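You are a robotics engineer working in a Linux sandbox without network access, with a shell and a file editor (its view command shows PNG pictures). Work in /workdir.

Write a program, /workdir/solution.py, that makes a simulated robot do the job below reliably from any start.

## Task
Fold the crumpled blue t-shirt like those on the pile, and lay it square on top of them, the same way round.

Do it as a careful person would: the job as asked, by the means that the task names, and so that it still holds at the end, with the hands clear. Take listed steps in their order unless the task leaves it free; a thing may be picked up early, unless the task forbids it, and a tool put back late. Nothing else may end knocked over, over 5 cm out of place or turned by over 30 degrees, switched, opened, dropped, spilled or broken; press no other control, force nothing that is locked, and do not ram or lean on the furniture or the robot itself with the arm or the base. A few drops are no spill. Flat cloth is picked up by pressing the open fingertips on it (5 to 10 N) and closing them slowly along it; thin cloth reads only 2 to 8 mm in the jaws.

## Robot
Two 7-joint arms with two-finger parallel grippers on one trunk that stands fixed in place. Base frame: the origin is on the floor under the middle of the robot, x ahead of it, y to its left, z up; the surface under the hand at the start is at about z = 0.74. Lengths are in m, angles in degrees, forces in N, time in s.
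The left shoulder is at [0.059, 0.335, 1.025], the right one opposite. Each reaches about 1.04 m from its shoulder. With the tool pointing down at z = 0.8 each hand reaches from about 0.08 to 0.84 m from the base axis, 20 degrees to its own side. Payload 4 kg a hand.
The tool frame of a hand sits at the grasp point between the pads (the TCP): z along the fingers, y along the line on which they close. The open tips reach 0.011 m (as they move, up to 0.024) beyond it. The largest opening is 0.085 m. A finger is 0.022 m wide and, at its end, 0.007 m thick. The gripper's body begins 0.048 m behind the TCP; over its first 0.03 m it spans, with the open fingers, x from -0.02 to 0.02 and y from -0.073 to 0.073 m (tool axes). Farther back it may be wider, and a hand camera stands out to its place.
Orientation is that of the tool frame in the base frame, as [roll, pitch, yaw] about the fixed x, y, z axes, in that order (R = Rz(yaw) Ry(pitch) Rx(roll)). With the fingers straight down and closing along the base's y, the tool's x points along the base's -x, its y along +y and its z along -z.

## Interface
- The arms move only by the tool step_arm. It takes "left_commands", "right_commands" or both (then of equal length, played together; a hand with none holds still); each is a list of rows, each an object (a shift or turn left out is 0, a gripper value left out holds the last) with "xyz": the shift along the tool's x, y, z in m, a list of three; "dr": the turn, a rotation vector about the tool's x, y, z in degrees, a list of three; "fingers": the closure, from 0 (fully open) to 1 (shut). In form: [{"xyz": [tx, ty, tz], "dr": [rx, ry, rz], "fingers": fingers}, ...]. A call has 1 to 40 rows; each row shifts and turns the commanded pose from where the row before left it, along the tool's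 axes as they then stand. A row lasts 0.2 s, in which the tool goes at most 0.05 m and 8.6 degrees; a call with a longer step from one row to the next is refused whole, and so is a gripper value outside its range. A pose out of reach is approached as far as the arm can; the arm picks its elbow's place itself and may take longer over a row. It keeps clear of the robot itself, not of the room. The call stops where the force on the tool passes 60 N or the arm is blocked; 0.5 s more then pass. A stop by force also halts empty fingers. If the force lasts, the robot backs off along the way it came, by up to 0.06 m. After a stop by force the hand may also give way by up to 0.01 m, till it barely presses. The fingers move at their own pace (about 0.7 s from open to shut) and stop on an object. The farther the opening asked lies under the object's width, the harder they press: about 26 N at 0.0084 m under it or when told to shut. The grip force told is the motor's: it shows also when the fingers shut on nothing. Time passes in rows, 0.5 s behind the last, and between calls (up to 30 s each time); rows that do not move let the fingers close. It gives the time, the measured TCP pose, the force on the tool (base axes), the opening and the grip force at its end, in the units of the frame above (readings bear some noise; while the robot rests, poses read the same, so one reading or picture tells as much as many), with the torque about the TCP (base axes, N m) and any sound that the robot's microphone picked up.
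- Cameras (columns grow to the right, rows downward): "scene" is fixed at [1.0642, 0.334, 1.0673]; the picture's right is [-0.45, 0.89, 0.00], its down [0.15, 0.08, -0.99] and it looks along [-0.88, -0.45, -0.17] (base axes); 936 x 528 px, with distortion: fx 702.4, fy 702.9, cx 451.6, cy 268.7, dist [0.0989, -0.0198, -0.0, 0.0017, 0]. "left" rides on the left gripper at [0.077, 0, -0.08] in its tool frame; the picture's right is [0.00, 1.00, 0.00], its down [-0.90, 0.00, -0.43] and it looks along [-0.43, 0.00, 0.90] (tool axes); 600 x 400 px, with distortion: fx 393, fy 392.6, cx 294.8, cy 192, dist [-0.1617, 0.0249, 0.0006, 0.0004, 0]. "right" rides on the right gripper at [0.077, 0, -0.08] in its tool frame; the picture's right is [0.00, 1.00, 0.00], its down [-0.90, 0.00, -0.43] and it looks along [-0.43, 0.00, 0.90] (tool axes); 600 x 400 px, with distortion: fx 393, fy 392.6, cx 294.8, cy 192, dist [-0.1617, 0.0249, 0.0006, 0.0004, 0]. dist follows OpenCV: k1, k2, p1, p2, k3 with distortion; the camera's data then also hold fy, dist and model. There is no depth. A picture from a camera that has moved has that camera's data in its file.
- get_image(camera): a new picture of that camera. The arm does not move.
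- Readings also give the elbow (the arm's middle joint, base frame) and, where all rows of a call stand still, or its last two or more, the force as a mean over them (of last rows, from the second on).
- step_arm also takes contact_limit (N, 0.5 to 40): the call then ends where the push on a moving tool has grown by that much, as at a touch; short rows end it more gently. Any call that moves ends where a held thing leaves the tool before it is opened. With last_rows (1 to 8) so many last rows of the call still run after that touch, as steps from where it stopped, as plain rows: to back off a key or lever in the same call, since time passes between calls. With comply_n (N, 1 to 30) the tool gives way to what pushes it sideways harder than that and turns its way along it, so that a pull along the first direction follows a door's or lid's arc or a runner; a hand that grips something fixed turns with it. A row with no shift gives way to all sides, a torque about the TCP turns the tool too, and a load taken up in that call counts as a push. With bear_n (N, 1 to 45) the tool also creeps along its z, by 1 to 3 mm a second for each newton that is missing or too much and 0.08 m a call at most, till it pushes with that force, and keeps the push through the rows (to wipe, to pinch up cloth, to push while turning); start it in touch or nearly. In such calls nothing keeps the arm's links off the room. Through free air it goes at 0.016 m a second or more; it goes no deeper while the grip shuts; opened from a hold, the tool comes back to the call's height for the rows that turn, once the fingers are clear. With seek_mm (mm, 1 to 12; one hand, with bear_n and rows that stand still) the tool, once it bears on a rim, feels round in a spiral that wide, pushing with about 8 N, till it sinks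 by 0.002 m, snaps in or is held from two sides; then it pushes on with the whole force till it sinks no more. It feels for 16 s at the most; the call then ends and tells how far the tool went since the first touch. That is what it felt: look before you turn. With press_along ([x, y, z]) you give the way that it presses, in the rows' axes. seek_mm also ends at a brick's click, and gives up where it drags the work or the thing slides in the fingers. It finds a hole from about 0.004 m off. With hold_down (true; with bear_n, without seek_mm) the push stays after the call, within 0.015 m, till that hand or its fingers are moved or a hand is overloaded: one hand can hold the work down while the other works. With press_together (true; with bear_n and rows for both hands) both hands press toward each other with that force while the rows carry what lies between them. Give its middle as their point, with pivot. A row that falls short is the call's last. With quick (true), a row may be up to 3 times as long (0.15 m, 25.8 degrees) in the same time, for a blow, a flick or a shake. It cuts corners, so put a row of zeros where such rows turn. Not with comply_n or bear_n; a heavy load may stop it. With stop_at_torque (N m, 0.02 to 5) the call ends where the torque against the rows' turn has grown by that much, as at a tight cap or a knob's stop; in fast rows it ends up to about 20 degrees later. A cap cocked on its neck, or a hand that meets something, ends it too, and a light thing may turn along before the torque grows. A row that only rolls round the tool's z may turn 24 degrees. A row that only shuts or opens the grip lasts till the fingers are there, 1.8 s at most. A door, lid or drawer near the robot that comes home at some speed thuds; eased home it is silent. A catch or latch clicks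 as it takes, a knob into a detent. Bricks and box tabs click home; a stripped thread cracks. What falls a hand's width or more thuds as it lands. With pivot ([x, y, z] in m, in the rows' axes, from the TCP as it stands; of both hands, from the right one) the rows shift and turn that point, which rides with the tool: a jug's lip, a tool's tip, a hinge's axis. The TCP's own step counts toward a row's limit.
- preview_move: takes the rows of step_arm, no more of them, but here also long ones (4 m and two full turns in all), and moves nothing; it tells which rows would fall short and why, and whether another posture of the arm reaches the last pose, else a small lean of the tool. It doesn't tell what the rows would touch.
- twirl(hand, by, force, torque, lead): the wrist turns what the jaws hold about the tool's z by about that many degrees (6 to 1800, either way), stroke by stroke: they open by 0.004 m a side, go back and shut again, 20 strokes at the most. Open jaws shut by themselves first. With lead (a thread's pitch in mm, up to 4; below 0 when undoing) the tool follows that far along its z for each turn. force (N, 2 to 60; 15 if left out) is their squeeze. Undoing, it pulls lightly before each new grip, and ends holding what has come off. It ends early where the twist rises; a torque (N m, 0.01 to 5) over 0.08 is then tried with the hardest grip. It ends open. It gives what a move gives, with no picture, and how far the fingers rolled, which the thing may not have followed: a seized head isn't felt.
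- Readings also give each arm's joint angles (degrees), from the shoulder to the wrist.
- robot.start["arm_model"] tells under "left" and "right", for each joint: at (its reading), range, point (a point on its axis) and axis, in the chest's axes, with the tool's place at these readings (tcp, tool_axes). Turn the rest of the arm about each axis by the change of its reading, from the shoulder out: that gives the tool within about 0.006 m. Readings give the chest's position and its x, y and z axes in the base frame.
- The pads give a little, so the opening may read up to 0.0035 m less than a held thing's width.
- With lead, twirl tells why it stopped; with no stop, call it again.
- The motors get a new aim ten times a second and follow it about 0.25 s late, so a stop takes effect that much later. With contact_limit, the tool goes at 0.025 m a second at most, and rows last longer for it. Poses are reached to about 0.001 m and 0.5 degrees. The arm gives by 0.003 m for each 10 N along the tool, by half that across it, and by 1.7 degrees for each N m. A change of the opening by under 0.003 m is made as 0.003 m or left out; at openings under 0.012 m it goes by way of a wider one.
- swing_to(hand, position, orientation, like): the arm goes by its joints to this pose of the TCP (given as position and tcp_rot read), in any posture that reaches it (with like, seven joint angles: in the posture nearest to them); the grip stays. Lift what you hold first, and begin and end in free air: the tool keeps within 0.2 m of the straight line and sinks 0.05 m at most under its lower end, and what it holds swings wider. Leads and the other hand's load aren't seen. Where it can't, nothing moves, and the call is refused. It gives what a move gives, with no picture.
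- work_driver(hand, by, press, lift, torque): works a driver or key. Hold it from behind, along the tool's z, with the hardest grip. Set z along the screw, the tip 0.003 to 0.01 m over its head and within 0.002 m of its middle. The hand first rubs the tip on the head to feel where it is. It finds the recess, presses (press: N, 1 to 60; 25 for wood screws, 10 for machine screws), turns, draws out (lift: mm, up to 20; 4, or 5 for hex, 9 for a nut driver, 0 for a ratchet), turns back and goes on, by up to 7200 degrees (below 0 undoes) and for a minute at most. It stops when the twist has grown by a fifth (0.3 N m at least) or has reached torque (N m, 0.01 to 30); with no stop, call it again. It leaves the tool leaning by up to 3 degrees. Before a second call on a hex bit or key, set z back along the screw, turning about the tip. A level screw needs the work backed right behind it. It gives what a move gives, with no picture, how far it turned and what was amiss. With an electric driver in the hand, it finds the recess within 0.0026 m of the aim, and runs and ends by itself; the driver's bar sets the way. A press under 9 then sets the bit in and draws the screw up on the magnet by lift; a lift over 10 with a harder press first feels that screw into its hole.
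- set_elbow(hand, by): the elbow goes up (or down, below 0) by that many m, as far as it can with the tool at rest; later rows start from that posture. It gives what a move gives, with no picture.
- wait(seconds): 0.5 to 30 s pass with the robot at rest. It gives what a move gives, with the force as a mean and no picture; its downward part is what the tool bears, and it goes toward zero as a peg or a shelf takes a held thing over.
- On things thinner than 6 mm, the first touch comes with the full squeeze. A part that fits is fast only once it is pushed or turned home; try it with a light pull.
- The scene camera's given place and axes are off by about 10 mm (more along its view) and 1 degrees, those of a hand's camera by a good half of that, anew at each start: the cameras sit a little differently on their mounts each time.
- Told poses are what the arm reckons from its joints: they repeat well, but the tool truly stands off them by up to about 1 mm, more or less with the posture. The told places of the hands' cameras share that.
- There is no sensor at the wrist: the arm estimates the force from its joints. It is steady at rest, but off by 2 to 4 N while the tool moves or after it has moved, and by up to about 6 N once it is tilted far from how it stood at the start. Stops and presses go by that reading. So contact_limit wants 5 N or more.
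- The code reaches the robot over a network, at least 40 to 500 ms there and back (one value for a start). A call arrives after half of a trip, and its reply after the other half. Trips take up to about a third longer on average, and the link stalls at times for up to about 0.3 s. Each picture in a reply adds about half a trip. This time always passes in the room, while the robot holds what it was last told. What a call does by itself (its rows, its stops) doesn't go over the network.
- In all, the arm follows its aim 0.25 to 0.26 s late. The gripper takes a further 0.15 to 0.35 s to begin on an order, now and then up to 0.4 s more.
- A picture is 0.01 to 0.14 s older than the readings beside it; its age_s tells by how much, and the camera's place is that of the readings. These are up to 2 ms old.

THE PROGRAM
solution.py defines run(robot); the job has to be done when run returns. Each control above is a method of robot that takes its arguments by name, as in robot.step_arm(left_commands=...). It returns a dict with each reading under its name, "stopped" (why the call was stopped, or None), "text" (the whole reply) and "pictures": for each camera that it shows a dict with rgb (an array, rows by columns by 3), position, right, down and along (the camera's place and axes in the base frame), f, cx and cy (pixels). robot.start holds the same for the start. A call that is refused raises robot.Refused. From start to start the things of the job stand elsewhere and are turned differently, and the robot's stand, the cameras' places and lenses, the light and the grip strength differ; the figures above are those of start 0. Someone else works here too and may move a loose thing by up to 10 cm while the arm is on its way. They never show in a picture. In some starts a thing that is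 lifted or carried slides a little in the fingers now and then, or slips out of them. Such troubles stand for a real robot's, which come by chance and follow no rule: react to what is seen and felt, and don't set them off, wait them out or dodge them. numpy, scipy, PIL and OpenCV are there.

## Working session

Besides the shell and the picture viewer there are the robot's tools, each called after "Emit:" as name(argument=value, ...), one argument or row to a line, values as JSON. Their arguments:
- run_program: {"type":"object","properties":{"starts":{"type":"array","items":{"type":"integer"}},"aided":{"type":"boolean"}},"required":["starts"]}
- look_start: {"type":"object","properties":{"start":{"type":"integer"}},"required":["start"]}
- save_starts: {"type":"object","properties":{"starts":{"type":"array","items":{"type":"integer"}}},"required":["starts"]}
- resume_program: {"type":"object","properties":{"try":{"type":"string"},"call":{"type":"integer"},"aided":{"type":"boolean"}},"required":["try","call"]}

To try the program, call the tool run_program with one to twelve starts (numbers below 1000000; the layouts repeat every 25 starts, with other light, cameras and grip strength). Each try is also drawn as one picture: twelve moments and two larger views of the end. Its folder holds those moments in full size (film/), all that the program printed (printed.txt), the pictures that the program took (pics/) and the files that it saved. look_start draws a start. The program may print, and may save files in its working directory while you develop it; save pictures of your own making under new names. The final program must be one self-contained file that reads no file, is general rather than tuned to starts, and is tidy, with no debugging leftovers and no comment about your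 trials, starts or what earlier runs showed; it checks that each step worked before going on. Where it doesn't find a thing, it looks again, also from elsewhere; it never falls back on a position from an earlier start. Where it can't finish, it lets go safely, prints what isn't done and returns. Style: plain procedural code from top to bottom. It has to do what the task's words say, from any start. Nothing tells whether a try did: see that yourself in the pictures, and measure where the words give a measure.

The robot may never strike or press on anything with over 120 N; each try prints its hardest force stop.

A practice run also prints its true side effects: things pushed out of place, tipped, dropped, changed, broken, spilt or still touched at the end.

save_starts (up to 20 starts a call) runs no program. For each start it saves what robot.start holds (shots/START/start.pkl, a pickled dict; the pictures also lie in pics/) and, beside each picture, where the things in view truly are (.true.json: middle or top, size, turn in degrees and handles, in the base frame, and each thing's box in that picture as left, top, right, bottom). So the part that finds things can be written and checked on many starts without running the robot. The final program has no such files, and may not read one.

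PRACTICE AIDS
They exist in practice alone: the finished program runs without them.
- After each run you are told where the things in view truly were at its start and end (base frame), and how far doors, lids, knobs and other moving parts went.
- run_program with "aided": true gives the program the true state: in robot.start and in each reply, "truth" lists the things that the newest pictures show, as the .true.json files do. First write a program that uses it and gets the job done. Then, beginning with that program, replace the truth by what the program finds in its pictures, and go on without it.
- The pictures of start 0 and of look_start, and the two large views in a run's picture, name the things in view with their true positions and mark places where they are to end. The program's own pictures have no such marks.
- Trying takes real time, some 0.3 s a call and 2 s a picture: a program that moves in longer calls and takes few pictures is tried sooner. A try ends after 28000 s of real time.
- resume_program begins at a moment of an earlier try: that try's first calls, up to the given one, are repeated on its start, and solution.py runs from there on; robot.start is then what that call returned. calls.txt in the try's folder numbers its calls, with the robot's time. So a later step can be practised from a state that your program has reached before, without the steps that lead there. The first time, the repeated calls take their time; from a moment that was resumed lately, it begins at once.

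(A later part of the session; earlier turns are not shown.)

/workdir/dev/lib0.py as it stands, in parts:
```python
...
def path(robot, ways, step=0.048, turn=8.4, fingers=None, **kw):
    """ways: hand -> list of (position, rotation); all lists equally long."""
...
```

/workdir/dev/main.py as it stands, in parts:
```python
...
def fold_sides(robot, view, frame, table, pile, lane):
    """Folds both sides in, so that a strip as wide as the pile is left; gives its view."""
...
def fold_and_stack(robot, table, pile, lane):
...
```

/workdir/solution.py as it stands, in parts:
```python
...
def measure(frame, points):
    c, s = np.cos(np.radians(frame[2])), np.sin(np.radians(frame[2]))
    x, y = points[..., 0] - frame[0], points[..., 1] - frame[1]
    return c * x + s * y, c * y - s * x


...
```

View /workdir/dev/m.png

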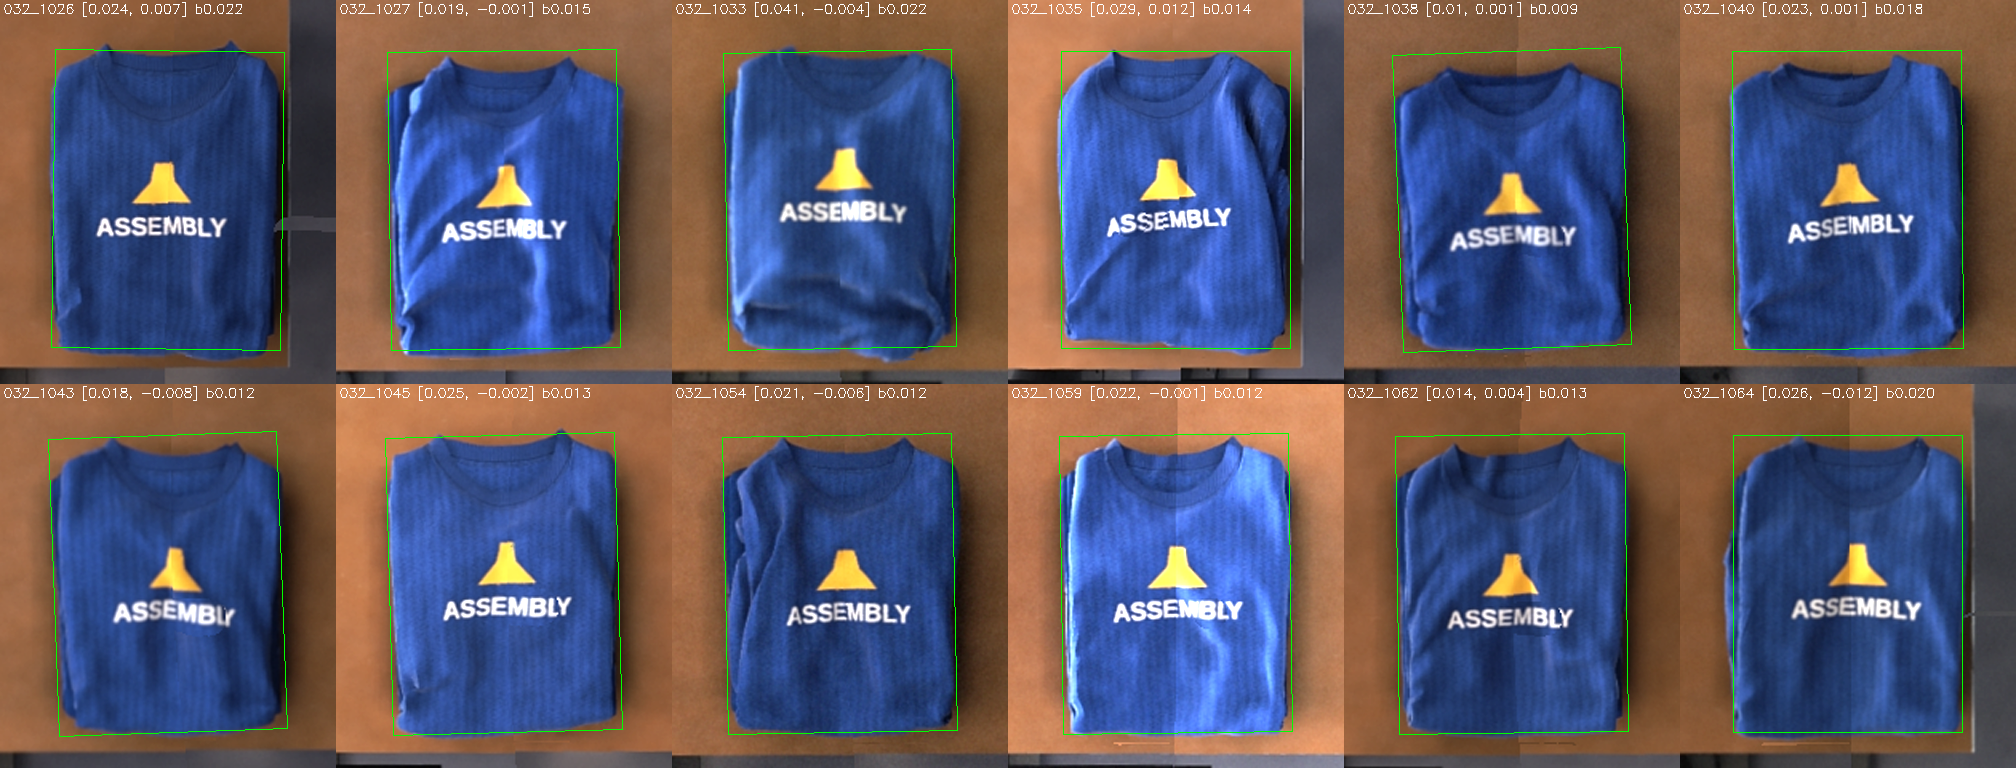

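```bash
cd /workdir; python3 - <<'E'
import glob,re,numpy as np
for d in sorted(glob.glob('runs/032_*')):
    L=open(d+'/log.txt').read().split('\n'); out=[]
    for l in L:
        if l.startswith('HEM_IN'): h=l.split()[1]
        if l.startswith('  hang'):
            p=np.array(eval(l[7:l.index(']')+1])); c=np.array(eval(l[l.index('[['):]))
            out.append(' '.join('(%4d %4d %4d)'%tuple((c[i]-p)*1000) for i in (0,1)))
        if l.startswith('  truth'):
            t=[x for x in eval(l[8:]) if x[0].startswith('works')]
            if t: tz=t[0][5]
        if l.startswith('  edges') and l.count(',')>18: e=np.array(eval(l[l.index('[['):l.index(']]')+2]))
    print(d[-4:],h,' | '.join(out[-3:]),'top',tz,'hem edges',e[:,-1],e[:,4])
E
for s in 1040 1035 1026; do grep -E '^> slide_pile|pile_outline|contact|refind_pile False' runs/032_start$s/log.txt | cut -c1-120; done; grep -A12 '> slide_pile t=2' runs/032_start1040/log.txt | grep '#' | cut -c1-170
```

```text
1026 0.025 ( -12   62 -269) ( -16  -26 -220) | (  -9   46 -260) ( -13  -48 -231) | ( 233   54  -11) ( 191  -45  -10) top 0.843 hem edges [0.128 0.087] [0.14  0.118]
1027 0.025 ( -22   52 -258) (   7   -9 -251) | (  -9   37 -249) (  18  -35 -263) | ( 224   49   -7) ( 227  -33   -2) top 0.806 hem edges [0.113 0.079] [0.136 0.12 ]
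1033 0.025 (  -1   48 -255) ( -16  -38 -225) | ( -10   25 -243) ( -13  -52 -231) | ( 211   51  -16) ( 151  -34    0) top 0.799 hem edges [0.091 0.065] [0.125 0.116]
1035 0.025 (  -8   63 -276) ( -12  -59 -240) | (  -6   51 -280) ( -13  -87 -248) | ( 246   87  -13) ( 205 -102  -14) top 0.843 hem edges [0.094 0.116] [0.124 0.123]
1038 0.025 (  -7   59 -293) (  -6  -48 -285) | (  -7   43 -286) (  -5  -76 -294) | ( 263   53  -14) ( 262  -51  -15) top 0.841 hem edges [0.101 0.092] [0.122 0.122]
1040 0.025 (  -9  115 -265) (  -6  -56 -270) | (  41   71 -262) (  10  -69 -281) | ( 241   80   -8) ( 244  -87  -13) top 0.844 hem edges [0.109 0.104] [0.133 0.125]
1043 0.025 ( -21   84 -289) (   4  -22 -269) | ( -15   50 -283) (   2  -45 -282) | ( 249   64   -9) ( 233  -34   -7) top 0.845 hem edges [0.108 0.088] [0.129 0.107]
1045 0.025 ( -26   87 -261) ( -13  -32 -270) | (   3   63 -248) (  -8  -45 -281) | ( 225   78   -8) ( 226  -41   -8) top 0.841 hem edges [0.14  0.107] [0.138 0.123]
1054 0.055 ( -15  104 -287) (   4  -95 -272) | (  -7   88 -282) (  -1 -127 -273) | ( 245   94  -14) ( 222 -108    4) top 0.803 hem edges [0.125 0.094] [0.135 0.114]
1059 0.055 (  -6   79 -279) ( -15  -76 -259) | ( -21   53 -268) (  -5  -99 -265) | ( 234   53   -8) ( 223  -94  -16) top 0.796 hem edges [0.133 0.1  ] [0.145 0.128]
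1062 0.055 ( -17   72 -290) (  -6  -63 -271) | ( -14   44 -277) (   3  -93 -275) | ( 242   54  -18) ( 238  -86  -12) top 0.795 hem edges [0.121 0.109] [0.136 0.126]
1064 0.055 ( -16  109 -260) (  -7  -77 -270) | (  -1   89 -261) (   3 -104 -275) | ( 228   96  -10) ( 228 -110   -8) top 0.84 hem edges [0.144 0.114] [0.146 0.132]
< pile_outline {frame: [0.585, -0.693, 0.475], length: 0.356, width: 0.276, top: 0.793, logo: (-0.007, 0.001)}
> slide_pile t=24 call 11 0.000
> slide_pile t=249 call 81 0.305
< pile_outline {frame: [0.585, -0.692, 0.794], length: 0.356, width: 0.276, top: 0.793, logo: (-0.006, 0.000)}
< pile_outline {frame: [0.582, -0.381, 0.253], length: 0.356, width: 0.274, top: 0.793, logo: (-0.006, 0.001)}
< pile_outline {frame: [0.582, -0.381, 0.375], length: 0.356, width: 0.274, top: 0.793, logo: (-0.006, 0.001)}
> slide_pile t=319 call 112 0.000
< pile_outline {frame: [0.573, -0.379, 2.171], length: 0.377, width: 0.286, top: 0.813, logo: (0.025, -0.001)}
< pile_outline {frame: [0.567, -0.694, 1.065], length: 0.379, width: 0.284, top: 0.813, logo: (0.026, -0.002)}
< pile_outline {frame: [0.436, 0.061, 0.846], length: 0.354, width: 0.274, top: 0.793, logo: (-0.007, 0.001)}
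> slide_pile t=22 call 11 -0.250
< pile_outline {frame: [0.436, 0.061, 0.602], length: 0.354, width: 0.274, top: 0.793, logo: (-0.007, 0.001)}
< pile_outline {frame: [0.435, -0.06, 0.125], length: 0.354, width: 0.276, top: 0.793, logo: (-0.007, 0.001)}
< pile_outline {frame: [0.435, -0.061, 0.064], length: 0.354, width: 0.274, top: 0.793, logo: (-0.007, 0.001)}
< pile_outline {frame: [0.435, -0.191, -0.032], length: 0.354, width: 0.276, top: 0.793, logo: (-0.007, 0.001)}
> slide_pile t=322 call 102 -0.250
> slide_pile t=439 call 137 -0.250
> slide_pile t=653 call 207 -0.252
< pile_outline {frame: [0.435, -0.191, -0.064], length: 0.354, width: 0.276, top: 0.793, logo: (-0.007, 0.001)}
> slide_pile t=693 call 228 0.000
< pile_outline {frame: [0.433, -0.187, 0.587], length: 0.384, width: 0.280, top: 0.813, logo: (0.026, 0.009)}
< pile_outline {frame: [0.431, -0.166, 1.044], length: 0.385, width: 0.282, top: 0.813, logo: (0.026, 0.008)}
< pile_outline {frame: [0.432, -0.166, 1.073], length: 0.383, width: 0.280, top: 0.813, logo: (0.026, 0.008)}
< pile_outline {frame: [0.432, -0.127, 0.639], length: 0.382, width: 0.282, top: 0.813, logo: (0.026, 0.009)}
< pile_outline {frame: [0.432, -0.127, 0.881], length: 0.383, width: 0.280, top: 0.813, logo: (0.026, 0.008)}
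< pile_outline {frame: [0.432, -0.111, 0.719], length: 0.382, width: 0.282, top: 0.813, logo: (0.026, 0.009)}
< pile_outline {frame: [0.432, -0.11, 0.937], length: 0.383, width: 0.282, top: 0.813, logo: (0.026, 0.008)}
< pile_outline {frame: [0.429, 0.074, 0.238], length: 0.383, width: 0.282, top: 0.813, logo: (0.027, 0.009)}
< pile_outline {frame: [0.485, -0.191, 0.732], length: 0.356, width: 0.274, top: 0.794, logo: (-0.007, 0.001)}
> slide_pile t=25 call 14 -0.250
< pile_outline {frame: [0.484, -0.191, 0.856], length: 0.354, width: 0.274, top: 0.794, logo: (-0.006, 0.000)}
< pile_outline {frame: [0.482, -0.448, -0.95], length: 0.355, width: 0.274, top: 0.794, logo: (-0.007, 0.001)}
> slide_pile t=275 call 97 -0.257
< pile_outline {frame: [0.482, -0.448, -0.794], length: 0.355, width: 0.276, top: 0.794, logo: (-0.006, 0.001)}
> slide_pile t=326 call 121 0.000
< pile_outline {frame: [0.482, -0.442, -0.781], length: 0.398, width: 0.280, top: 0.814, logo: (0.018, 0.001)}
< pile_outline {frame: [0.479, -0.341, 0.354], length: 0.402, width: 0.280, top: 0.814, logo: (0.017, 0.001)}
< pile_outline {frame: [0.478, -0.341, 0.351], length: 0.400, width: 0.280, top: 0.814, logo: (0.018, 0.001)}
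< pile_outline {frame: [0.48, -0.267, 0.032], length: 0.400, width: 0.280, top: 0.814, logo: (0.017, 0.002)}
< pile_outline {frame: [0.479, -0.267, 0.032], length: 0.402, width: 0.282, top: 0.814, logo: (0.017, 0.002)}
< pile_outline {frame: [0.48, -0.213, 0.032], length: 0.400, width: 0.282, top: 0.814, logo: (0.017, 0.003)}
< pile_outline {frame: [0.479, -0.213, -0.095], length: 0.402, width: 0.282, top: 0.814, logo: (0.017, 0.002)}
< pile_outline {frame: [0.479, -0.181, 0.065], length: 0.402, width: 0.282, top: 0.814, logo: (0.018, 0.003)}
   #12 step_ t=33.1 dt=9.0 real=4 l p[0.541, 0.116, 1.34][0, 34, 0] F[2, 0, 0] w0.0852 q[32, 15, -5, 39, 21, 96, -29] r p[0.542, -0.185, 1.34][0, 34, 0] F[0, 0, 0] w0.085
   #15 step_ t=38.5 dt=5.4 real=3 r p[0.422, -0.814, 1.1][0, 2, -3] F[2, 0, 1] w0.0852 q[-48, 42, 19, 30, -14, 104, 58] 
   #16 step_ t=43.0 dt=4.5 real=6 l p[0.448, -0.399, 0.754][-62, 10, -19] F[2, 1, 0] w0.0511 q[56, 74, -21, 32, 24, 53, -8] 
   #17 step_ t=45.9 dt=2.9 real=20 l p[0.452, -0.4, 0.748][-62, 10, -20] F[4, 3, 8] w0.0048 q[56, 74, -21, 33, 24, 52, -8] 
   #18 step_ t=53.0 dt=7.1 real=64 l p[0.549, 0.255, 1.124][-20, 19, 0] F[2, 0, -1] w0.0048 q[-1, 10, -15, 80, 8, 71, 5] 
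   #19 step_ t=57.0 dt=4.0 real=32 r p[0.6, -0.254, 1.178][0, 30, 0] F[3, 0, 0] w0.0852 q[11, 9, 0, 75, 6, 65, -12] 
   #82 step_ t=253.9 dt=5.0 real=6 l p[0.556, -0.098, 1.18][0, 28, 0] F[1, -1, 0] w0.0852 q[53, 36, 5, 33, 17, 90, -45] r p[0.553, -0.691, 1.216][0, 26, 0] F[3, 1, 0] w0.
   #85 step_ t=258.5 dt=4.6 real=3 l p[0.499, 0.3, 1.339][0, 30, 0] F[1, -1, -2] w0.0852 q[21, 1, 16, 53, 2, 95, -4] r p[0.555, -0.878, 0.887][-90, 4, -8] F[3, 0, -1] w0.
   #86 step_ t=260.5 dt=2.0 real=2 r p[0.555, -0.876, 0.735][-90, 1, -6] F[2, 0, -1] w0.0852 q[-37, 76, 43, 31, -40, 74, -31] 
   #87 step_ t=274.8 dt=14.3 real=27 r p[0.556, -0.541, 0.733][-90, 0, -4] F[0, -3, 0] w0.0852 q[4, 56, 44, 90, -43, 50, -35] 
   #88 step_ t=277.6 dt=2.8 real=4 r p[0.556, -0.574, 0.885][-90, 0, -4] F[0, -1, 0] w0.0852 q[3, 46, 52, 79, -34, 69, -39] 
   #89 step_ t=281.0 dt=3.4 real=2 l p[0.556, -0.091, 1.18][0, 28, 0] F[1, 0, -1] w0.0852 q[51, 36, 2, 33, 19, 91, -46] r p[0.555, -0.393, 1.331][0, 26, 0] F[1, 0, 0] w0.
```

```bash
cd /workdir; grep -B12 -A3 '^Setback' runs/032_start1033/log.txt | cut -c1-260; echo; sed -n '/> lay_on_pile/,$p' runs/032_start1033/log.txt | cut -c1-260 | head -24; echo; grep -B4 '^Setback' runs/032_start1035/log.txt | cut -c1-260
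```

```text
   #65 step_ t=200.3 dt=6.9 real=58 r p[0.825, -0.047, 0.747][21, 18, 7] F[0, -3, 8] w0.0053 q[13, 76, -30, 30, 33, 58, -9] 
   #66 step_ t=202.9 dt=2.6 real=26 r p[0.871, 0.127, 0.756][21, 39, 19] F[-1, -1, 7] w0.0049 q[25, 79, -20, 32, 38, 28, -28] 
   #67 step_ t=206.3 dt=3.4 real=32 r p[0.875, 0.166, 0.81][21, 39, 19] F[0, -1, 2] w0.0336 q[30, 83, -24, 12, 34, 43, -20] 
   #68 step_ t=209.2 dt=2.9 real=5 r p[0.576, -0.137, 0.95][0, 0, 0] F[0, 0, 2] w0.0427 q[5, 39, -30, 69, 19, 76, -33] 
   #69 step_ t=212.8 dt=3.6 real=2 l p[0.431, 0.345, 1.339][0, 34, 0] F[-2, 0, 1] w0.0847 q[16, -11, 14, 66, 3, 89, 0] r p[0.433, 0.044, 1.308][0, 34, 0] F[1, 0, 1] w0.0847 q[51, 22, -26, 36, 44, 106, -56] 
  view 71 fold_sides [[0.888, 0.197, 0.757], [0.87, 0.135, 0.755], [0.339, 0.184, 0.75], [0.342, 0.252, 0.75]] [0.24, 0.23, 0.742] 0.47 0.789
  edges [[0.133, 0.134, 0.134, 0.134, 0.133, 0.133, 0.132, 0.128, 0.12], [0.135, 0.128, 0.123, 0.119, 0.115, 0.107, 0.098, 0.091, 0.083]] len [0.673, 0.686, 0.693]
> fold_in_half t=213 call 71
> pinch t=213 call 71 {left: ([0.887, 0.249], 0), right: ([0.866, 0.087], 0)} [0.555, 0.199]
   #72 step_ t=218.7 dt=5.9 real=10 l p[0.887, 0.25, 0.754][-6, 22, -2] F[-1, 0, 2] w0.0427 q[8, 73, 13, 31, -14, 53, 5] r p[0.866, 0.085, 0.756][27, 33, 17] F[1, 1, 0] w0.0423 q[19, 79, -34, 32, 46, 37, -17] 
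   #73 step_ t=225.6 dt=6.9 real=56 l p[0.887, 0.248, 0.75][-6, 22, -2] F[-1, 0, 8] w0.0038 q[8, 73, 12, 33, -14, 51, 5] r p[0.867, 0.089, 0.752][28, 34, 18] F[-1, 2, 8] w0.0053 q[19, 80, -34, 31, 45, 36, -16] 
   #74 step_ t=227.0 dt=1.4 real=16 l p[0.824, 0.257, 0.825][-6, 22, -2] F[-1, 0, 0] w0.0038 q[10, 57, 11, 56, -13, 46, 7] r p[0.806, 0.094, 0.827][28, 33, 17] F[0, -1, 1] w0.0000 q[19, 65, -29, 52, 46, 33, -28] ['stopped in row 4 (right hand): the held thing 
Setback: stopped in row 4 (right hand): the held thing left the tool; the commanded pose is now the measured one.
> let_go t=227 call 74
   #75 step_ t=230.1 dt=3.1 real=24 l p[0.824, 0.257, 0.949][-6, 22, -2] F[-2, 1, 1] w0.0339 q[9, 51, 12, 44, -12, 62, 5] 
   #76 step_ t=232.9 dt=2.8 real=1 r p[0.806, 0.093, 0.949][28, 33, 17] F[0, 0, 0] w0.0339 q[19, 59, -33, 43, 40, 47, -19] 

> lay_on_pile t=460 call 154 0.273
> pinch t=460 call 154 {left: ([0.576, 0.293], 84.070), right: ([0.555, 0.091], -95.930)} [0.386, 0.21] 0.200 12
   #155 step_ t=465.0 dt=4.9 real=5 l p[0.577, 0.291, 0.75][84, 0, 0] F[0, 0, 0] w0.0683 q[7, 46, 5, 90, -6, 42, -83] r p[0.555, 0.092, 0.751][-96, 0, 0] F[0, 1, 0] w0.0683 q[44, 61, 10, 55, -10, 63, -130] 
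   #156 step_ t=469.7 dt=4.7 real=40 l p[0.578, 0.292, 0.751][84, 0, 0] F[-5, 1, 11] w0.0112 q[7, 46, 5, 90, -6, 42, -82] r p[0.555, 0.096, 0.749][-96, 0, 1] F[0, 3, 12] w0.0105 q[44, 61, 10, 55, -10, 62, -130] 
   #157 step_ t=473.9 dt=4.2 real=32 l p[0.316, 0.317, 1.197][84, 2, 0] F[0, 0, -1] w0.0101 q[11, -8, 6, 81, 1, 104, -88] r p[0.299, 0.123, 1.196][-96, 3, 6] F[-2, -2, 1] w0.0095 q[67, 25, 13, 42, -6, 105, -154] 
  hang [0.307, 0.22, 1.197] [[0.306, 0.268, 0.942], [0.291, 0.182, 0.972], [0.314, 0.178, 0.945], [0.31, 0.293, 0.95]]
   #159 step_ t=480.3 dt=6.4 real=40 l p[0.626, -0.235, 1.205][91, 31, -32] F[-1, 0, 1] w0.0095 q[43, 39, -3, 33, 2, 62, -136] r p[0.634, -0.43, 1.202][-89, 13, -2] F[0, 1, 2] w0.0091 q[-2, 32, 23, 31, -15, 104, -73] 
  hang [0.63, -0.333, 1.204] [[0.62, -0.308, 0.961], [0.617, -0.386, 0.972], [0.634, -0.392, 0.946], [0.634, -0.278, 0.961]]
   #161 step_ t=485.7 dt=5.4 real=37 l p[0.285, -0.241, 0.818][91, 1, 0] F[1, 0, 3] w0.0095 q[67, 51, -3, 64, 3, 63, -161] r p[0.283, -0.438, 0.819][-89, -1, 1] F[1, 0, 3] w0.0095 q[-7, 15, 22, 138, -12, 28, -48] 
  hang [0.284, -0.339, 0.819] [[0.495, -0.288, 0.802], [0.435, -0.374, 0.819], [0.507, -0.393, 0.802], [0.515, -0.269, 0.802]]
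   #163 step_ t=488.7 dt=3.0 real=19 l p[0.283, -0.241, 0.876][91, 0, 0] F[0, 0, -1] w0.0343 q[67, 48, -3, 60, 2, 71, -161] r p[0.282, -0.437, 0.879][-89, -1, 1] F[0, 0, -1] w0.0336 q[-2, 5, 25, 132, -3, 43, -57] 
> check_on_pile t=489 call 163
   #164 step_ t=492.2 dt=3.5 real=4 l p[0.406, 0.096, 1.341][0, 29, -1] F[-2, 0, 1] w0.0851 q[44, 5, -8, 48, 23, 104, -41] r p[0.407, -0.202, 1.339][0, 26, 0] F[0, 1, 0] w0.0851 q[26, -1, -5, 53, 13, 104, -25] 
   #167 step_ t=495.6 dt=3.4 real=2 l p[0.408, -0.099, 1.245][0, 28, 0] F[-1, 0, 1] w0.0851 q[60, 27, -14, 37, 34, 103, -60] r p[0.408, -0.478, 1.34][0, 26, 0] F[0, 0, 0] w0.0851 q[1, 0, 36, 52, -14, 105, 28] 
  view 169 check_on_pile [[0.496, -0.288, 0.802], [0.437, -0.373, 0.816], [0.508, -0.393, 0.802], [0.515, -0.269, 0.801]] [0.619, -0.355, 0.8] 0.29 0.855
  verdict logo [0.041, -0.004] turn -0.6 beyond 0.022 [0.137, 0.14, 0.14, 0.141, 0.143, 0.142, 0.143, 0.145] [0.133, 0.136, 0.136, 0.137, 0.142, 0.146, 0.149, 0.149]
> slide_pile t=496 call 169 0.000
The shirt lies folded on the pile.
mounts {left: [-3.704, -4.921, -7.175, 2.819, 5.6, 6.56], right: [5.718, -8.146, -0.204, 0.596, 1.636, 8.272]}

   #95 step_ t=300.3 dt=5.6 real=10 l p[0.72, 0.581, 0.749][0, 0, 0] F[1, 1, 0] w0.0428 q[-16, 72, 19, 31, -19, 77, 26] r p[0.72, 0.188, 0.754][39, 19, 15] F[0, 0, -1] w0.0428 q[31, 76, -32, 31, 37, 53, -11] 
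   #96 step_ t=307.1 dt=6.8 real=63 l p[0.72, 0.577, 0.746][0, 0, 0] F[1, 0, 6] w0.0032 q[-16, 72, 19, 32, -19, 76, 27] r p[0.727, 0.187, 0.749][38, 20, 15] F[0, -2, 8] w0.0071 q[31, 77, -31, 30, 37, 52, -11] 
> lay_out t=307 call 96 0.640 0.665 0.472
   #97 step_ t=308.7 dt=1.6 real=13 l p[0.711, 0.579, 0.895][0, 3, 1] F[0, 0, 0] w0.0032 q[-16, 60, 19, 32, -16, 86, 26] r p[0.716, 0.19, 0.898][37, 21, 17] F[-1, 0, 0] w0.0000 q[31, 65, -32, 31, 33, 60, -11] ['stopped in row 4 (right hand): the held thing lef
Setback: stopped in row 4 (right hand): the held thing left the tool; the commanded pose is now the measured one.
--
   #130 step_ t=418.1 dt=4.6 real=3 l p[0.701, 0.594, 0.747][0, -1, 0] F[0, 2, -1] w0.0428 q[-17, 70, 18, 37, -18, 74, 29] r p[0.716, 0.168, 0.755][38, 17, 13] F[0, 1, 0] w0.0428 q[29, 76, -35, 31, 39, 57, -11] 
   #131 step_ t=424.9 dt=6.8 real=36 l p[0.701, 0.596, 0.746][0, 0, 0] F[0, 2, 7] w0.0024 q[-17, 69, 18, 39, -18, 72, 29] r p[0.721, 0.169, 0.747][37, 17, 13] F[0, 0, 7] w0.0071 q[30, 77, -34, 29, 39, 57, -11] 
> lay_out t=425 call 131 0.640 0.665 0.472
   #132 step_ t=426.6 dt=1.7 real=9 l p[0.685, 0.593, 0.915][0, 1, 0] F[0, 0, -1] w0.0024 q[-18, 58, 18, 31, -15, 90, 28] r p[0.703, 0.169, 0.914][35, 19, 15] F[0, 1, -1] w0.0000 q[29, 63, -34, 32, 35, 65, -13] ['stopped in row 5 (right hand): the held thing l
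Setback: stopped in row 5 (right hand): the held thing left the tool; the commanded pose is now the measured one.
```

```bash
cd /workdir; python3 dev/t_reg.py 032 | cut -c1-220; grep -h -A14 '> slide_pile t=693' runs/032_start1035/log.txt | grep '#' | cut -c1-330 | head -8;  grep -h 'push on\|contact' runs/032_*/log.txt | sed 's/.*real=[0-9]* //; s/q\[[^]]*\]//' | cut -c1-200 | grep -v ' l p.* r p' | head -30; ls runs/032_start1033/film
```

```text
032 026 len [0.378, 0.378, 0.372] w 0.277 ang  -4.6 pile 0.48 -0.45 -0.8 | logo  0.024  0.007 turn  1.1 b 0.022 far mid  0.006 neck [-0.201, 0.536] top 0.793 89, 42, -46
032 027 len [0.363, 0.37, 0.366] w 0.270 ang  -0.2 pile 0.48 -0.39 0.8 | logo  0.019 -0.001 turn  1.2 b 0.015 far mid -0.004 neck [-0.209, 0.505] top 0.806 91, 38, -38
032 033 len [0.374, 0.378, 0.375] w 0.273 ang  -5.9 pile 0.44 -0.34 0.9 | logo  0.041 -0.004 turn -0.6 b 0.022 far mid -0.003 neck [-0.203, 0.557] top 0.799 91, 31, -32
032 035 len [0.38, 0.372, 0.363] w 0.275 ang  -5.5 pile 0.43 -0.19 -0.1 | logo  0.029  0.012 turn  5.0 b 0.014 far mid  0.006 neck [-0.198, 0.546] top 0.811 90, 25, -18
032 038 len [0.34, 0.345, 0.345] w 0.270 ang   0.5 pile 0.53 -0.45 2.1 | logo  0.010  0.001 turn  0.5 b 0.009 far mid  0.000 neck [-0.218, 0.458] top 0.806 92, 46, -48
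032 040 len [0.357, 0.359, 0.357] w 0.274 ang  -1.1 pile 0.58 -0.38 0.4 | logo  0.023  0.001 turn  5.2 b 0.018 far mid  0.002 neck [-0.236, 0.334] top 0.804 90, 51, -43
032 043 len [0.353, 0.355, 0.351] w 0.260 ang   1.3 pile 0.48 -0.49 2.1 | logo  0.018 -0.008 turn -4.4 b 0.012 far mid  0.000 neck [-0.21, 0.501] top 0.805 92, 43, -52
032 045 len [0.355, 0.364, 0.369] w 0.282 ang   0.4 pile 0.43 -0.53 1.4 | logo  0.025 -0.002 turn  0.4 b 0.013 far mid  0.002 neck [-0.16, 0.344] top 0.797 92, 39, -53
032 054 len [0.352, 0.356, 0.35] w 0.272 ang  -1.1 pile 0.54 -0.44 1.0 | logo  0.021 -0.006 turn  0.2 b 0.012 far mid -0.002 neck [-0.209, 0.544] top 0.803 91, 48, -48
032 059 len [0.364, 0.364, 0.358] w 0.279 ang  -7.3 pile 0.44 -0.44 0.9 | logo  0.022 -0.001 turn  0.6 b 0.012 far mid  0.001 neck [-0.211, 0.694] top 0.796 91, 35, -41
032 062 len [0.353, 0.356, 0.35] w 0.274 ang   1.4 pile 0.44 -0.54 0.9 | logo  0.014  0.004 turn  0.6 b 0.013 far mid -0.001 neck [-0.179, 0.532] top 0.795 91, 40, -55
032 064 len [0.367, 0.369, 0.365] w 0.286 ang  -4.7 pile 0.48 -0.34 -0.0 | logo  0.026 -0.012 turn -0.4 b 0.020 far mid -0.002 neck [-0.205, 0.537] top 0.797 90, 36, -34
   #229 step_ t=696.6 dt=3.2 real=1 l p[0.405, 0.108, 1.34][0, 29, -1] F[-1, 1, -1] w0.0853 q[66, 3, 19, 50, 19, 103, -38] r p[0.405, -0.192, 1.339][0, 26, 0] F[0, 0, -1] w0.0848 q[24, 0, -9, 53, 14, 104, -27] 
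   #232 step_ t=701.1 dt=4.5 real=2 l p[0.501, 0.44, 1.339][0, 30, 0] F[-2, 0, 0] w0.0853 q[28, 7, 66, 50, -24, 100, 26] r p[0.434, -0.371, 0.888][-90, 0, 6] F[0, 2, -1] w0.0853 q[2, 19, 18, 111, -15, 52, -65] 
   #233 step_ t=703.1 dt=2.0 real=1 r p[0.432, -0.372, 0.736][-90, 0, 6] F[0, 0, 0] w0.0848 q[-4, 38, 9, 119, -27, 26, -53] 
   #234 step_ t=706.1 dt=3.0 real=14 r p[0.435, -0.325, 0.733][-90, 0, 6] F[0, 0, -1] w0.0853 q[2, 38, 9, 120, -29, 24, -58] ["stopped in row 4 (right hand): the force on the tool changed by as much as was asked; the commanded pose now lies on the row's line, as far along as t"]
   #235 step_ t=708.9 dt=2.8 real=5 r p[0.434, -0.359, 0.885][-90, 0, 6] F[0, 1, -1] w0.0848 q[5, 20, 19, 111, -16, 51, -66] 
   #236 step_ t=713.1 dt=4.2 real=2 l p[0.404, 0.126, 1.34][0, 29, -1] F[0, 1, -2] w0.0853 q[65, 1, 19, 52, 19, 103, -37] r p[0.403, -0.176, 1.341][0, 27, 1] F[0, 1, -1] w0.0848 q[31, 0, -6, 53, 16, 104, -30] 
   #239 step_ t=715.5 dt=2.4 real=1 l p[0.4, 0.134, 1.34][0, 29, 0] F[-2, 1, 0] w0.0853 q[65, 1, 19, 52, 20, 104, -37] r p[0.401, -0.166, 1.34][0, 27, 0] F[-1, 1, -1] w0.0853 q[32, 0, -7, 53, 17, 104, -32] 
00_0s.png
01_28s.png
02_59s.png
03_84s.png
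04_107s.png
05_140s.png
06_167s.png
07_219s.png
08_262s.png
09_337s.png
10_400s.png
11_496s.png
```

View /workdir/runs/032_start1033/film.png

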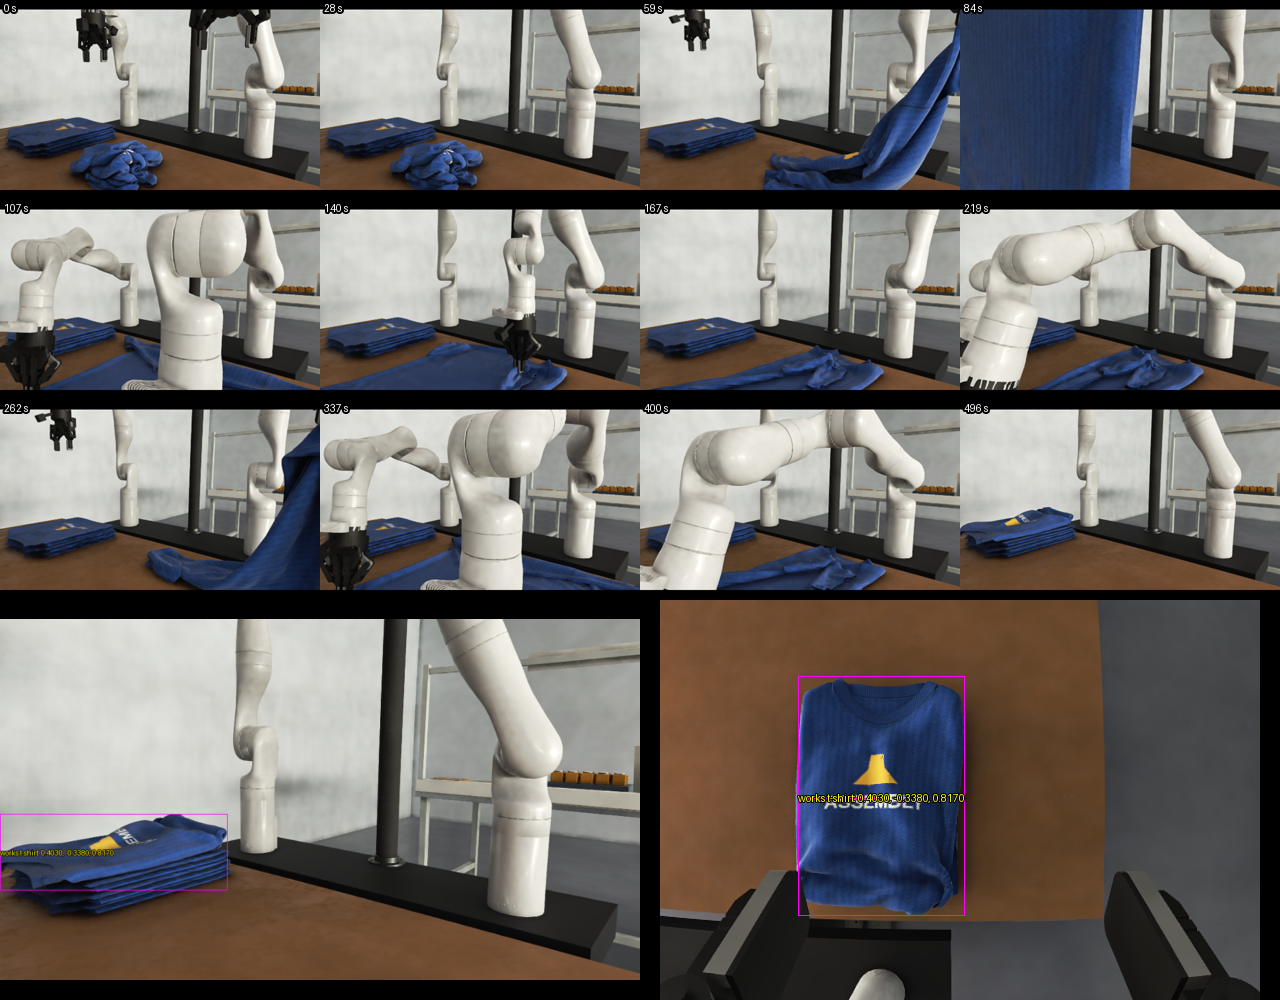

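```bash
cd /workdir; grep -c '0.095' runs/02[3-6]_*/solution.py | awk -F: '{print substr($1,6,3),$2}' | sort | uniq -c; grep -h 'along = 2' runs/02[3-6]_*/solution.py | sort | uniq -c; cat > dev/t_len.py <<'E'
import sys,glob,re,numpy as np
sys.path.insert(0,'dev'); import main as M
R=[]
for run in sys.argv[1:]:
  for d in sorted(glob.glob('runs/%s_*'%run)):
    L=open(d+'/log.txt').read().split('\n'); fr=None; on=False; n0=n1=None
    for l in L:
        if l.startswith('< hem_frame ['): fr=eval(l[12:])
        if l.startswith('  edges'): e=np.array(eval(l[l.index('[['):l.index(']]')+2])); ln=eval(l[l.index('len')+4:])
        if l.startswith('  view') and '[[' in l:
            nk=M.measure(fr,np.array(eval(l[l.index(']]')+3:l.rindex(']')+1])[:2]))[0] if fr else None
        if l.startswith('> fold_in_half'): on=True; st=[]; e0,ln0=e,ln; n0=nk if 'nk' in dir() and run!='026' else np.nan
        if on and l.startswith('   #') and ' l p' in l and ' r p' in l:
            st.append([(eval(a),eval(b),float(w)) for a,b,w in re.findall(r' [lr] p(\[[^\]]*\])(\[[^\]]*\]) F\[[^\]]*\] w([\d.]+)',l)])
        if l.startswith('Setback'): on=False
        if l.startswith('< find_fold') and on:
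            on=False
            k=[i for i,s in enumerate(st) if s[0][2]<0.02 and s[1][2]<0.02]
            a,b=st[k[0]],st[k[-1]]
            t0=[M.measure(fr,np.array(h[0][:2]))[0] for h in a]; t1=[M.measure(fr,np.array(h[0][:2]))[0] for h in b]
            tilt=[np.hypot(*h[1][1:]) for h in a]; tilt1=[np.hypot(*h[1][1:]) for h in b]
            c=(np.mean(t0)+np.mean(t1))/2-np.median(ln)
            print(d[5:8],d[-4:],'ang %5.1f x %.2f'%(fr[2],fr[0]),'hem',ln0,'t0 %.3f t1 %.3f'%(np.mean(t0),np.mean(t1)),'tilt %2d %2d > %2d %2d'%(*tilt,*tilt1),'w %.1f %.1f'%(a[0][2]*1e3,a[1][2]*1e3),'len %.3f c %.3f'%(np.median(ln),c),'neck %.3f %.3f'%(n0,nk if run!='026' else np.nan),'gap %.3f'%(e0[:,-1].sum()))
            R.append([np.median(ln),np.mean(tilt),np.mean(tilt1),fr[2],e0[:,-1].sum(),a[0][2]+a[1][2],np.mean(t0),fr[0]])
R=np.array(R); print(np.round(np.corrcoef(R.T)[0],2), R[:,0].mean(), R[:,0].std())
E
python3 dev/t_len.py 025 026 032
```

```text
     12 023 0
     12 024 1
     12 025 2
     12 026 2
     24     along = 2 * pile["length"] - hem + 0.095
     12     along = 2 * pile["length"] - hem + TUNE["half"]
025 t601 ang  -5.3 x 0.26 hem [0.7, 0.689, 0.691] t0 0.666 t1 0.142 tilt 33 37 > 11 24 w 4.0 3.5 len 0.364 c 0.040 neck 0.016 0.016 gap 0.224
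025 t601 ang  -5.0 x 0.26 hem [0.635, 0.683, 0.68] t0 0.653 t1 0.153 tilt 30 36 > 11 24 w 2.9 3.5 len 0.379 c 0.024 neck 0.023 0.023 gap 0.185
025 t602 ang  -4.2 x 0.25 hem [0.702, 0.687, 0.692] t0 0.668 t1 0.135 tilt 30 38 >  8 26 w 4.8 3.7 len 0.362 c 0.039 neck 0.019 0.019 gap 0.251
025 t602 ang  -3.1 x 0.26 hem [0.69, 0.688, 0.691] t0 0.667 t1 0.138 tilt 32 41 >  9 27 w 4.8 2.8 len 0.373 c 0.030 neck 0.022 0.022 gap 0.234
025 t609 ang -11.8 x 0.23 hem [0.689, 0.693, 0.686] t0 0.670 t1 0.140 tilt 25 38 >  7 32 w 5.3 6.7 len 0.371 c 0.034 neck 0.025 0.025 gap 0.208
025 t612 ang   1.1 x 0.24 hem [0.681, 0.685, 0.693] t0 0.663 t1 0.145 tilt 30 31 > 17 16 w 3.7 2.8 len 0.363 c 0.041 neck 0.019 0.019 gap 0.213
025 t612 ang   1.1 x 0.24 hem [0.68, 0.688, 0.695] t0 0.665 t1 0.143 tilt 31 31 > 17 17 w 4.0 4.3 len 0.361 c 0.043 neck 0.023 0.023 gap 0.202
025 t619 ang  -3.5 x 0.31 hem [0.684, 0.687, 0.689] t0 0.665 t1 0.145 tilt 47 48 > 17 25 w 3.4 3.4 len 0.356 c 0.049 neck 0.022 0.021 gap 0.211
025 t620 ang   0.8 x 0.26 hem [0.682, 0.683, 0.696] t0 0.659 t1 0.145 tilt 49 27 > 31  7 w 3.2 4.0 len 0.363 c 0.039 neck 0.015 0.015 gap 0.256
025 t635 ang  -7.6 x 0.19 hem [0.663, 0.68, 0.68] t0 0.656 t1 0.141 tilt 17 41 >  5 34 w 6.8 2.9 len 0.361 c 0.038 neck 0.025 0.025 gap 0.198
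025 t643 ang  -0.7 x 0.25 hem [0.694, 0.697, 0.69] t0 0.675 t1 0.134 tilt 34 37 > 15 21 w 3.5 2.4 len 0.373 c 0.031 neck 0.028 0.028 gap 0.216
025 t654 ang  -4.2 x 0.29 hem [0.692, 0.682, 0.69] t0 0.666 t1 0.144 tilt 40 44 > 14 26 w 2.7 2.3 len 0.368 c 0.037 neck 0.027 0.027 gap 0.234
025 t663 ang   0.7 x 0.31 hem [0.701, 0.688, 0.695] t0 0.670 t1 0.132 tilt 46 48 > 20 20 w 3.6 4.3 len 0.361 c 0.040 neck 0.026 0.026 gap 0.249
025 t683 ang  -6.3 x 0.21 hem [0.69, 0.688, 0.693] t0 0.668 t1 0.140 tilt 21 36 >  4 29 w 3.9 2.1 len 0.374 c 0.030 neck 0.020 0.020 gap 0.218
025 t683 ang  -6.7 x 0.21 hem [0.683, 0.69, 0.687] t0 0.662 t1 0.145 tilt 21 36 >  4 29 w 4.4 2.3 len 0.358 c 0.045 neck 0.020 0.020 gap 0.221
025 t689 ang  -3.2 x 0.25 hem [0.694, 0.686, 0.694] t0 0.667 t1 0.138 tilt 28 44 >  7 30 w 3.3 3.3 len 0.363 c 0.039 neck 0.023 0.023 gap 0.218
025 t689 ang  -4.5 x 0.26 hem [0.677, 0.686, 0.688] t0 0.664 t1 0.141 tilt 30 49 >  8 32 w 5.3 2.4 len 0.371 c 0.032 neck 0.018 0.018 gap 0.205
026 1000 ang  -5.0 x 0.30 hem [0.68, 0.689, 0.684] t0 0.661 t1 0.145 tilt 41 45 > 13 26 w 3.2 2.0 len 0.372 c 0.031 neck nan nan gap 0.232
026 1003 ang  -5.5 x 0.25 hem [0.696, 0.686, 0.69] t0 0.662 t1 0.145 tilt 29 38 >  9 27 w 3.6 2.3 len 0.364 c 0.040 neck nan nan gap 0.229
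026 1005 ang  -4.9 x 0.31 hem [0.686, 0.679, 0.685] t0 0.661 t1 0.145 tilt 47 46 > 16 25 w 3.5 5.9 len 0.359 c 0.044 neck nan nan gap 0.204
026 1006 ang  -8.6 x 0.21 hem [0.699, 0.688, 0.689] t0 0.665 t1 0.143 tilt 23 32 >  5 26 w 4.0 4.3 len 0.361 c 0.043 neck nan nan gap 0.225
026 1007 ang  -0.2 x 0.30 hem [0.691, 0.685, 0.691] t0 0.668 t1 0.136 tilt 44 44 > 18 19 w 5.3 3.6 len 0.356 c 0.046 neck nan nan gap 0.256
026 1011 ang  -3.1 x 0.29 hem [0.69, 0.681, 0.686] t0 0.663 t1 0.143 tilt 41 44 > 14 24 w 3.1 3.1 len 0.349 c 0.054 neck nan nan gap 0.217
026 1011 ang  -4.8 x 0.30 hem [0.693, 0.685, 0.681] t0 0.662 t1 0.144 tilt 43 44 > 14 26 w 2.3 3.9 len 0.364 c 0.039 neck nan nan gap 0.191
026 1015 ang   0.5 x 0.32 hem [0.694, 0.682, 0.687] t0 0.663 t1 0.140 tilt 50 44 > 23 17 w 4.4 3.6 len 0.358 c 0.044 neck nan nan gap 0.230
026 1015 ang  -0.9 x 0.32 hem [0.686, 0.687, 0.676] t0 0.665 t1 0.140 tilt 53 46 > 24 20 w 3.6 2.4 len 0.371 c 0.031 neck nan nan gap 0.192
026 1016 ang  -2.0 x 0.31 hem [0.694, 0.689, 0.688] t0 0.667 t1 0.145 tilt 47 45 > 19 21 w 2.3 5.5 len 0.356 c 0.050 neck nan nan gap 0.220
026 1017 ang  -8.3 x 0.25 hem [0.701, 0.688, 0.685] t0 0.665 t1 0.140 tilt 29 39 >  6 29 w 5.6 3.5 len 0.359 c 0.043 neck nan nan gap 0.251
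026 1019 ang  -0.3 x 0.33 hem [0.698, 0.69, 0.695] t0 0.673 t1 0.137 tilt 53 52 > 21 21 w 3.2 3.6 len 0.359 c 0.046 neck nan nan gap 0.232
026 1022 ang  -8.7 x 0.20 hem [0.698, 0.697, 0.691] t0 0.671 t1 0.134 tilt 22 34 >  3 28 w 2.7 6.5 len 0.373 c 0.029 neck nan nan gap 0.235
026 1023 ang  -7.6 x 0.21 hem [0.69, 0.7, 0.691] t0 0.666 t1 0.135 tilt 21 37 >  4 29 w 4.3 6.8 len 0.363 c 0.037 neck nan nan gap 0.207
032 1026 ang  -5.2 x 0.26 hem [0.694, 0.689, 0.689] t0 0.667 t1 0.142 tilt 33 38 > 11 25 w 2.4 2.0 len 0.378 c 0.026 neck 0.022 0.022 gap 0.215
032 1027 ang  -2.6 x 0.25 hem [0.526, 0.687, 0.695] t0 0.662 t1 0.143 tilt 29 41 >  9 26 w 4.0 6.8 len 0.366 c 0.037 neck 0.026 0.026 gap 0.192
032 1033 ang  -8.1 x 0.21 hem [0.519, 0.682, 0.68] t0 0.658 t1 0.149 tilt 20 36 >  5 29 w 2.8 4.9 len 0.375 c 0.028 neck 0.024 0.024 gap 0.156
032 1035 ang  -7.2 x 0.20 hem [0.673, 0.679, 0.668] t0 0.653 t1 0.148 tilt 17 43 >  6 35 w 2.8 2.4 len 0.372 c 0.029 neck 0.034 0.034 gap 0.210
032 1038 ang  -0.6 x 0.29 hem [0.684, 0.689, 0.682] t0 0.665 t1 0.142 tilt 42 43 > 19 21 w 3.2 6.1 len 0.345 c 0.059 neck 0.025 0.026 gap 0.193
032 1040 ang  -1.0 x 0.32 hem [0.688, 0.685, 0.679] t0 0.662 t1 0.145 tilt 53 45 > 24 18 w 3.1 2.9 len 0.357 c 0.047 neck 0.025 0.025 gap 0.213
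032 1043 ang   0.2 x 0.25 hem [0.686, 0.695, 0.691] t0 0.667 t1 0.138 tilt 32 35 > 16 19 w 3.2 4.4 len 0.353 c 0.050 neck 0.025 0.025 gap 0.196
032 1045 ang  -0.4 x 0.25 hem [0.69, 0.684, 0.695] t0 0.668 t1 0.135 tilt 47 27 > 29  7 w 4.1 4.1 len 0.364 c 0.038 neck 0.020 0.020 gap 0.247
032 1054 ang  -4.0 x 0.31 hem [0.691, 0.69, 0.69] t0 0.666 t1 0.142 tilt 42 51 > 14 28 w 3.5 4.5 len 0.352 c 0.052 neck 0.021 0.021 gap 0.219
032 1059 ang  -8.6 x 0.20 hem [0.692, 0.684, 0.686] t0 0.661 t1 0.141 tilt 20 33 >  4 29 w 4.1 3.6 len 0.364 c 0.037 neck 0.021 0.021 gap 0.233
032 1062 ang   0.9 x 0.24 hem [0.688, 0.687, 0.695] t0 0.665 t1 0.139 tilt 30 31 > 16 16 w 3.2 2.3 len 0.353 c 0.049 neck 0.018 0.018 gap 0.230
032 1064 ang  -5.3 x 0.25 hem [0.702, 0.693, 0.682] t0 0.669 t1 0.134 tilt 30 42 >  7 29 w 4.4 4.4 len 0.367 c 0.034 neck 0.028 0.028 gap 0.258
[ 1.   -0.34 -0.18 -0.4  -0.15 -0.2  -0.09 -0.35] 0.3635116279069768 0.007750085049865681
```

```bash
cd /workdir; python3 - <<'E'
import cv2, glob, numpy as np, re
def crop(f, c, w=0.62, h=0.82, sc=0.9):
    im=cv2.copyMakeBorder(cv2.imread(f),400,400,400,400,cv2.BORDER_CONSTANT)
    M=cv2.getRotationMatrix2D(((1.25-c[1])/.002+400,(1.2-c[0])/.002+400),-c[2],sc)
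    M[:,2]+=np.array([w/.002*sc/2,h/.002*sc/2])-np.array([(1.25-c[1])/.002+400,(1.2-c[0])/.002+400])
    im=np.clip(cv2.warpAffine(im,M,(int(w/.002*sc),int(h/.002*sc)),flags=cv2.INTER_CUBIC)*1.35,0,255).astype(np.uint8)
    cv2.putText(im,f.split('start')[1][:11],(3,13),0,0.42,(255,255,255),1); return im
rows=[]
for d in sorted(glob.glob('runs/032_*')):
    log=open(d+'/log.txt').read(); head=log[:log.rindex('> fold_sleeve')]
    fr=eval(re.findall(r'< hem_frame (\[.*\])',head)[-1]); a=np.radians(fr[2]); c=[fr[0]+0.345*np.cos(a),fr[1]+0.345*np.sin(a),fr[2]]
    fs=sorted(glob.glob(d+'/o_*fold_sides.png'))[-2:]+sorted(glob.glob(d+'/o_*fold_and_stack.png'))[-1:]
    rows.append(np.hstack([crop(f,c,w) for f,w in zip(fs,(0.5,0.33,0.33))]))
cv2.imwrite('dev/m.png',np.vstack([np.hstack(rows[i:i+4]) for i in range(0,len(rows),4)]))
E
```

```text
(no output)
```

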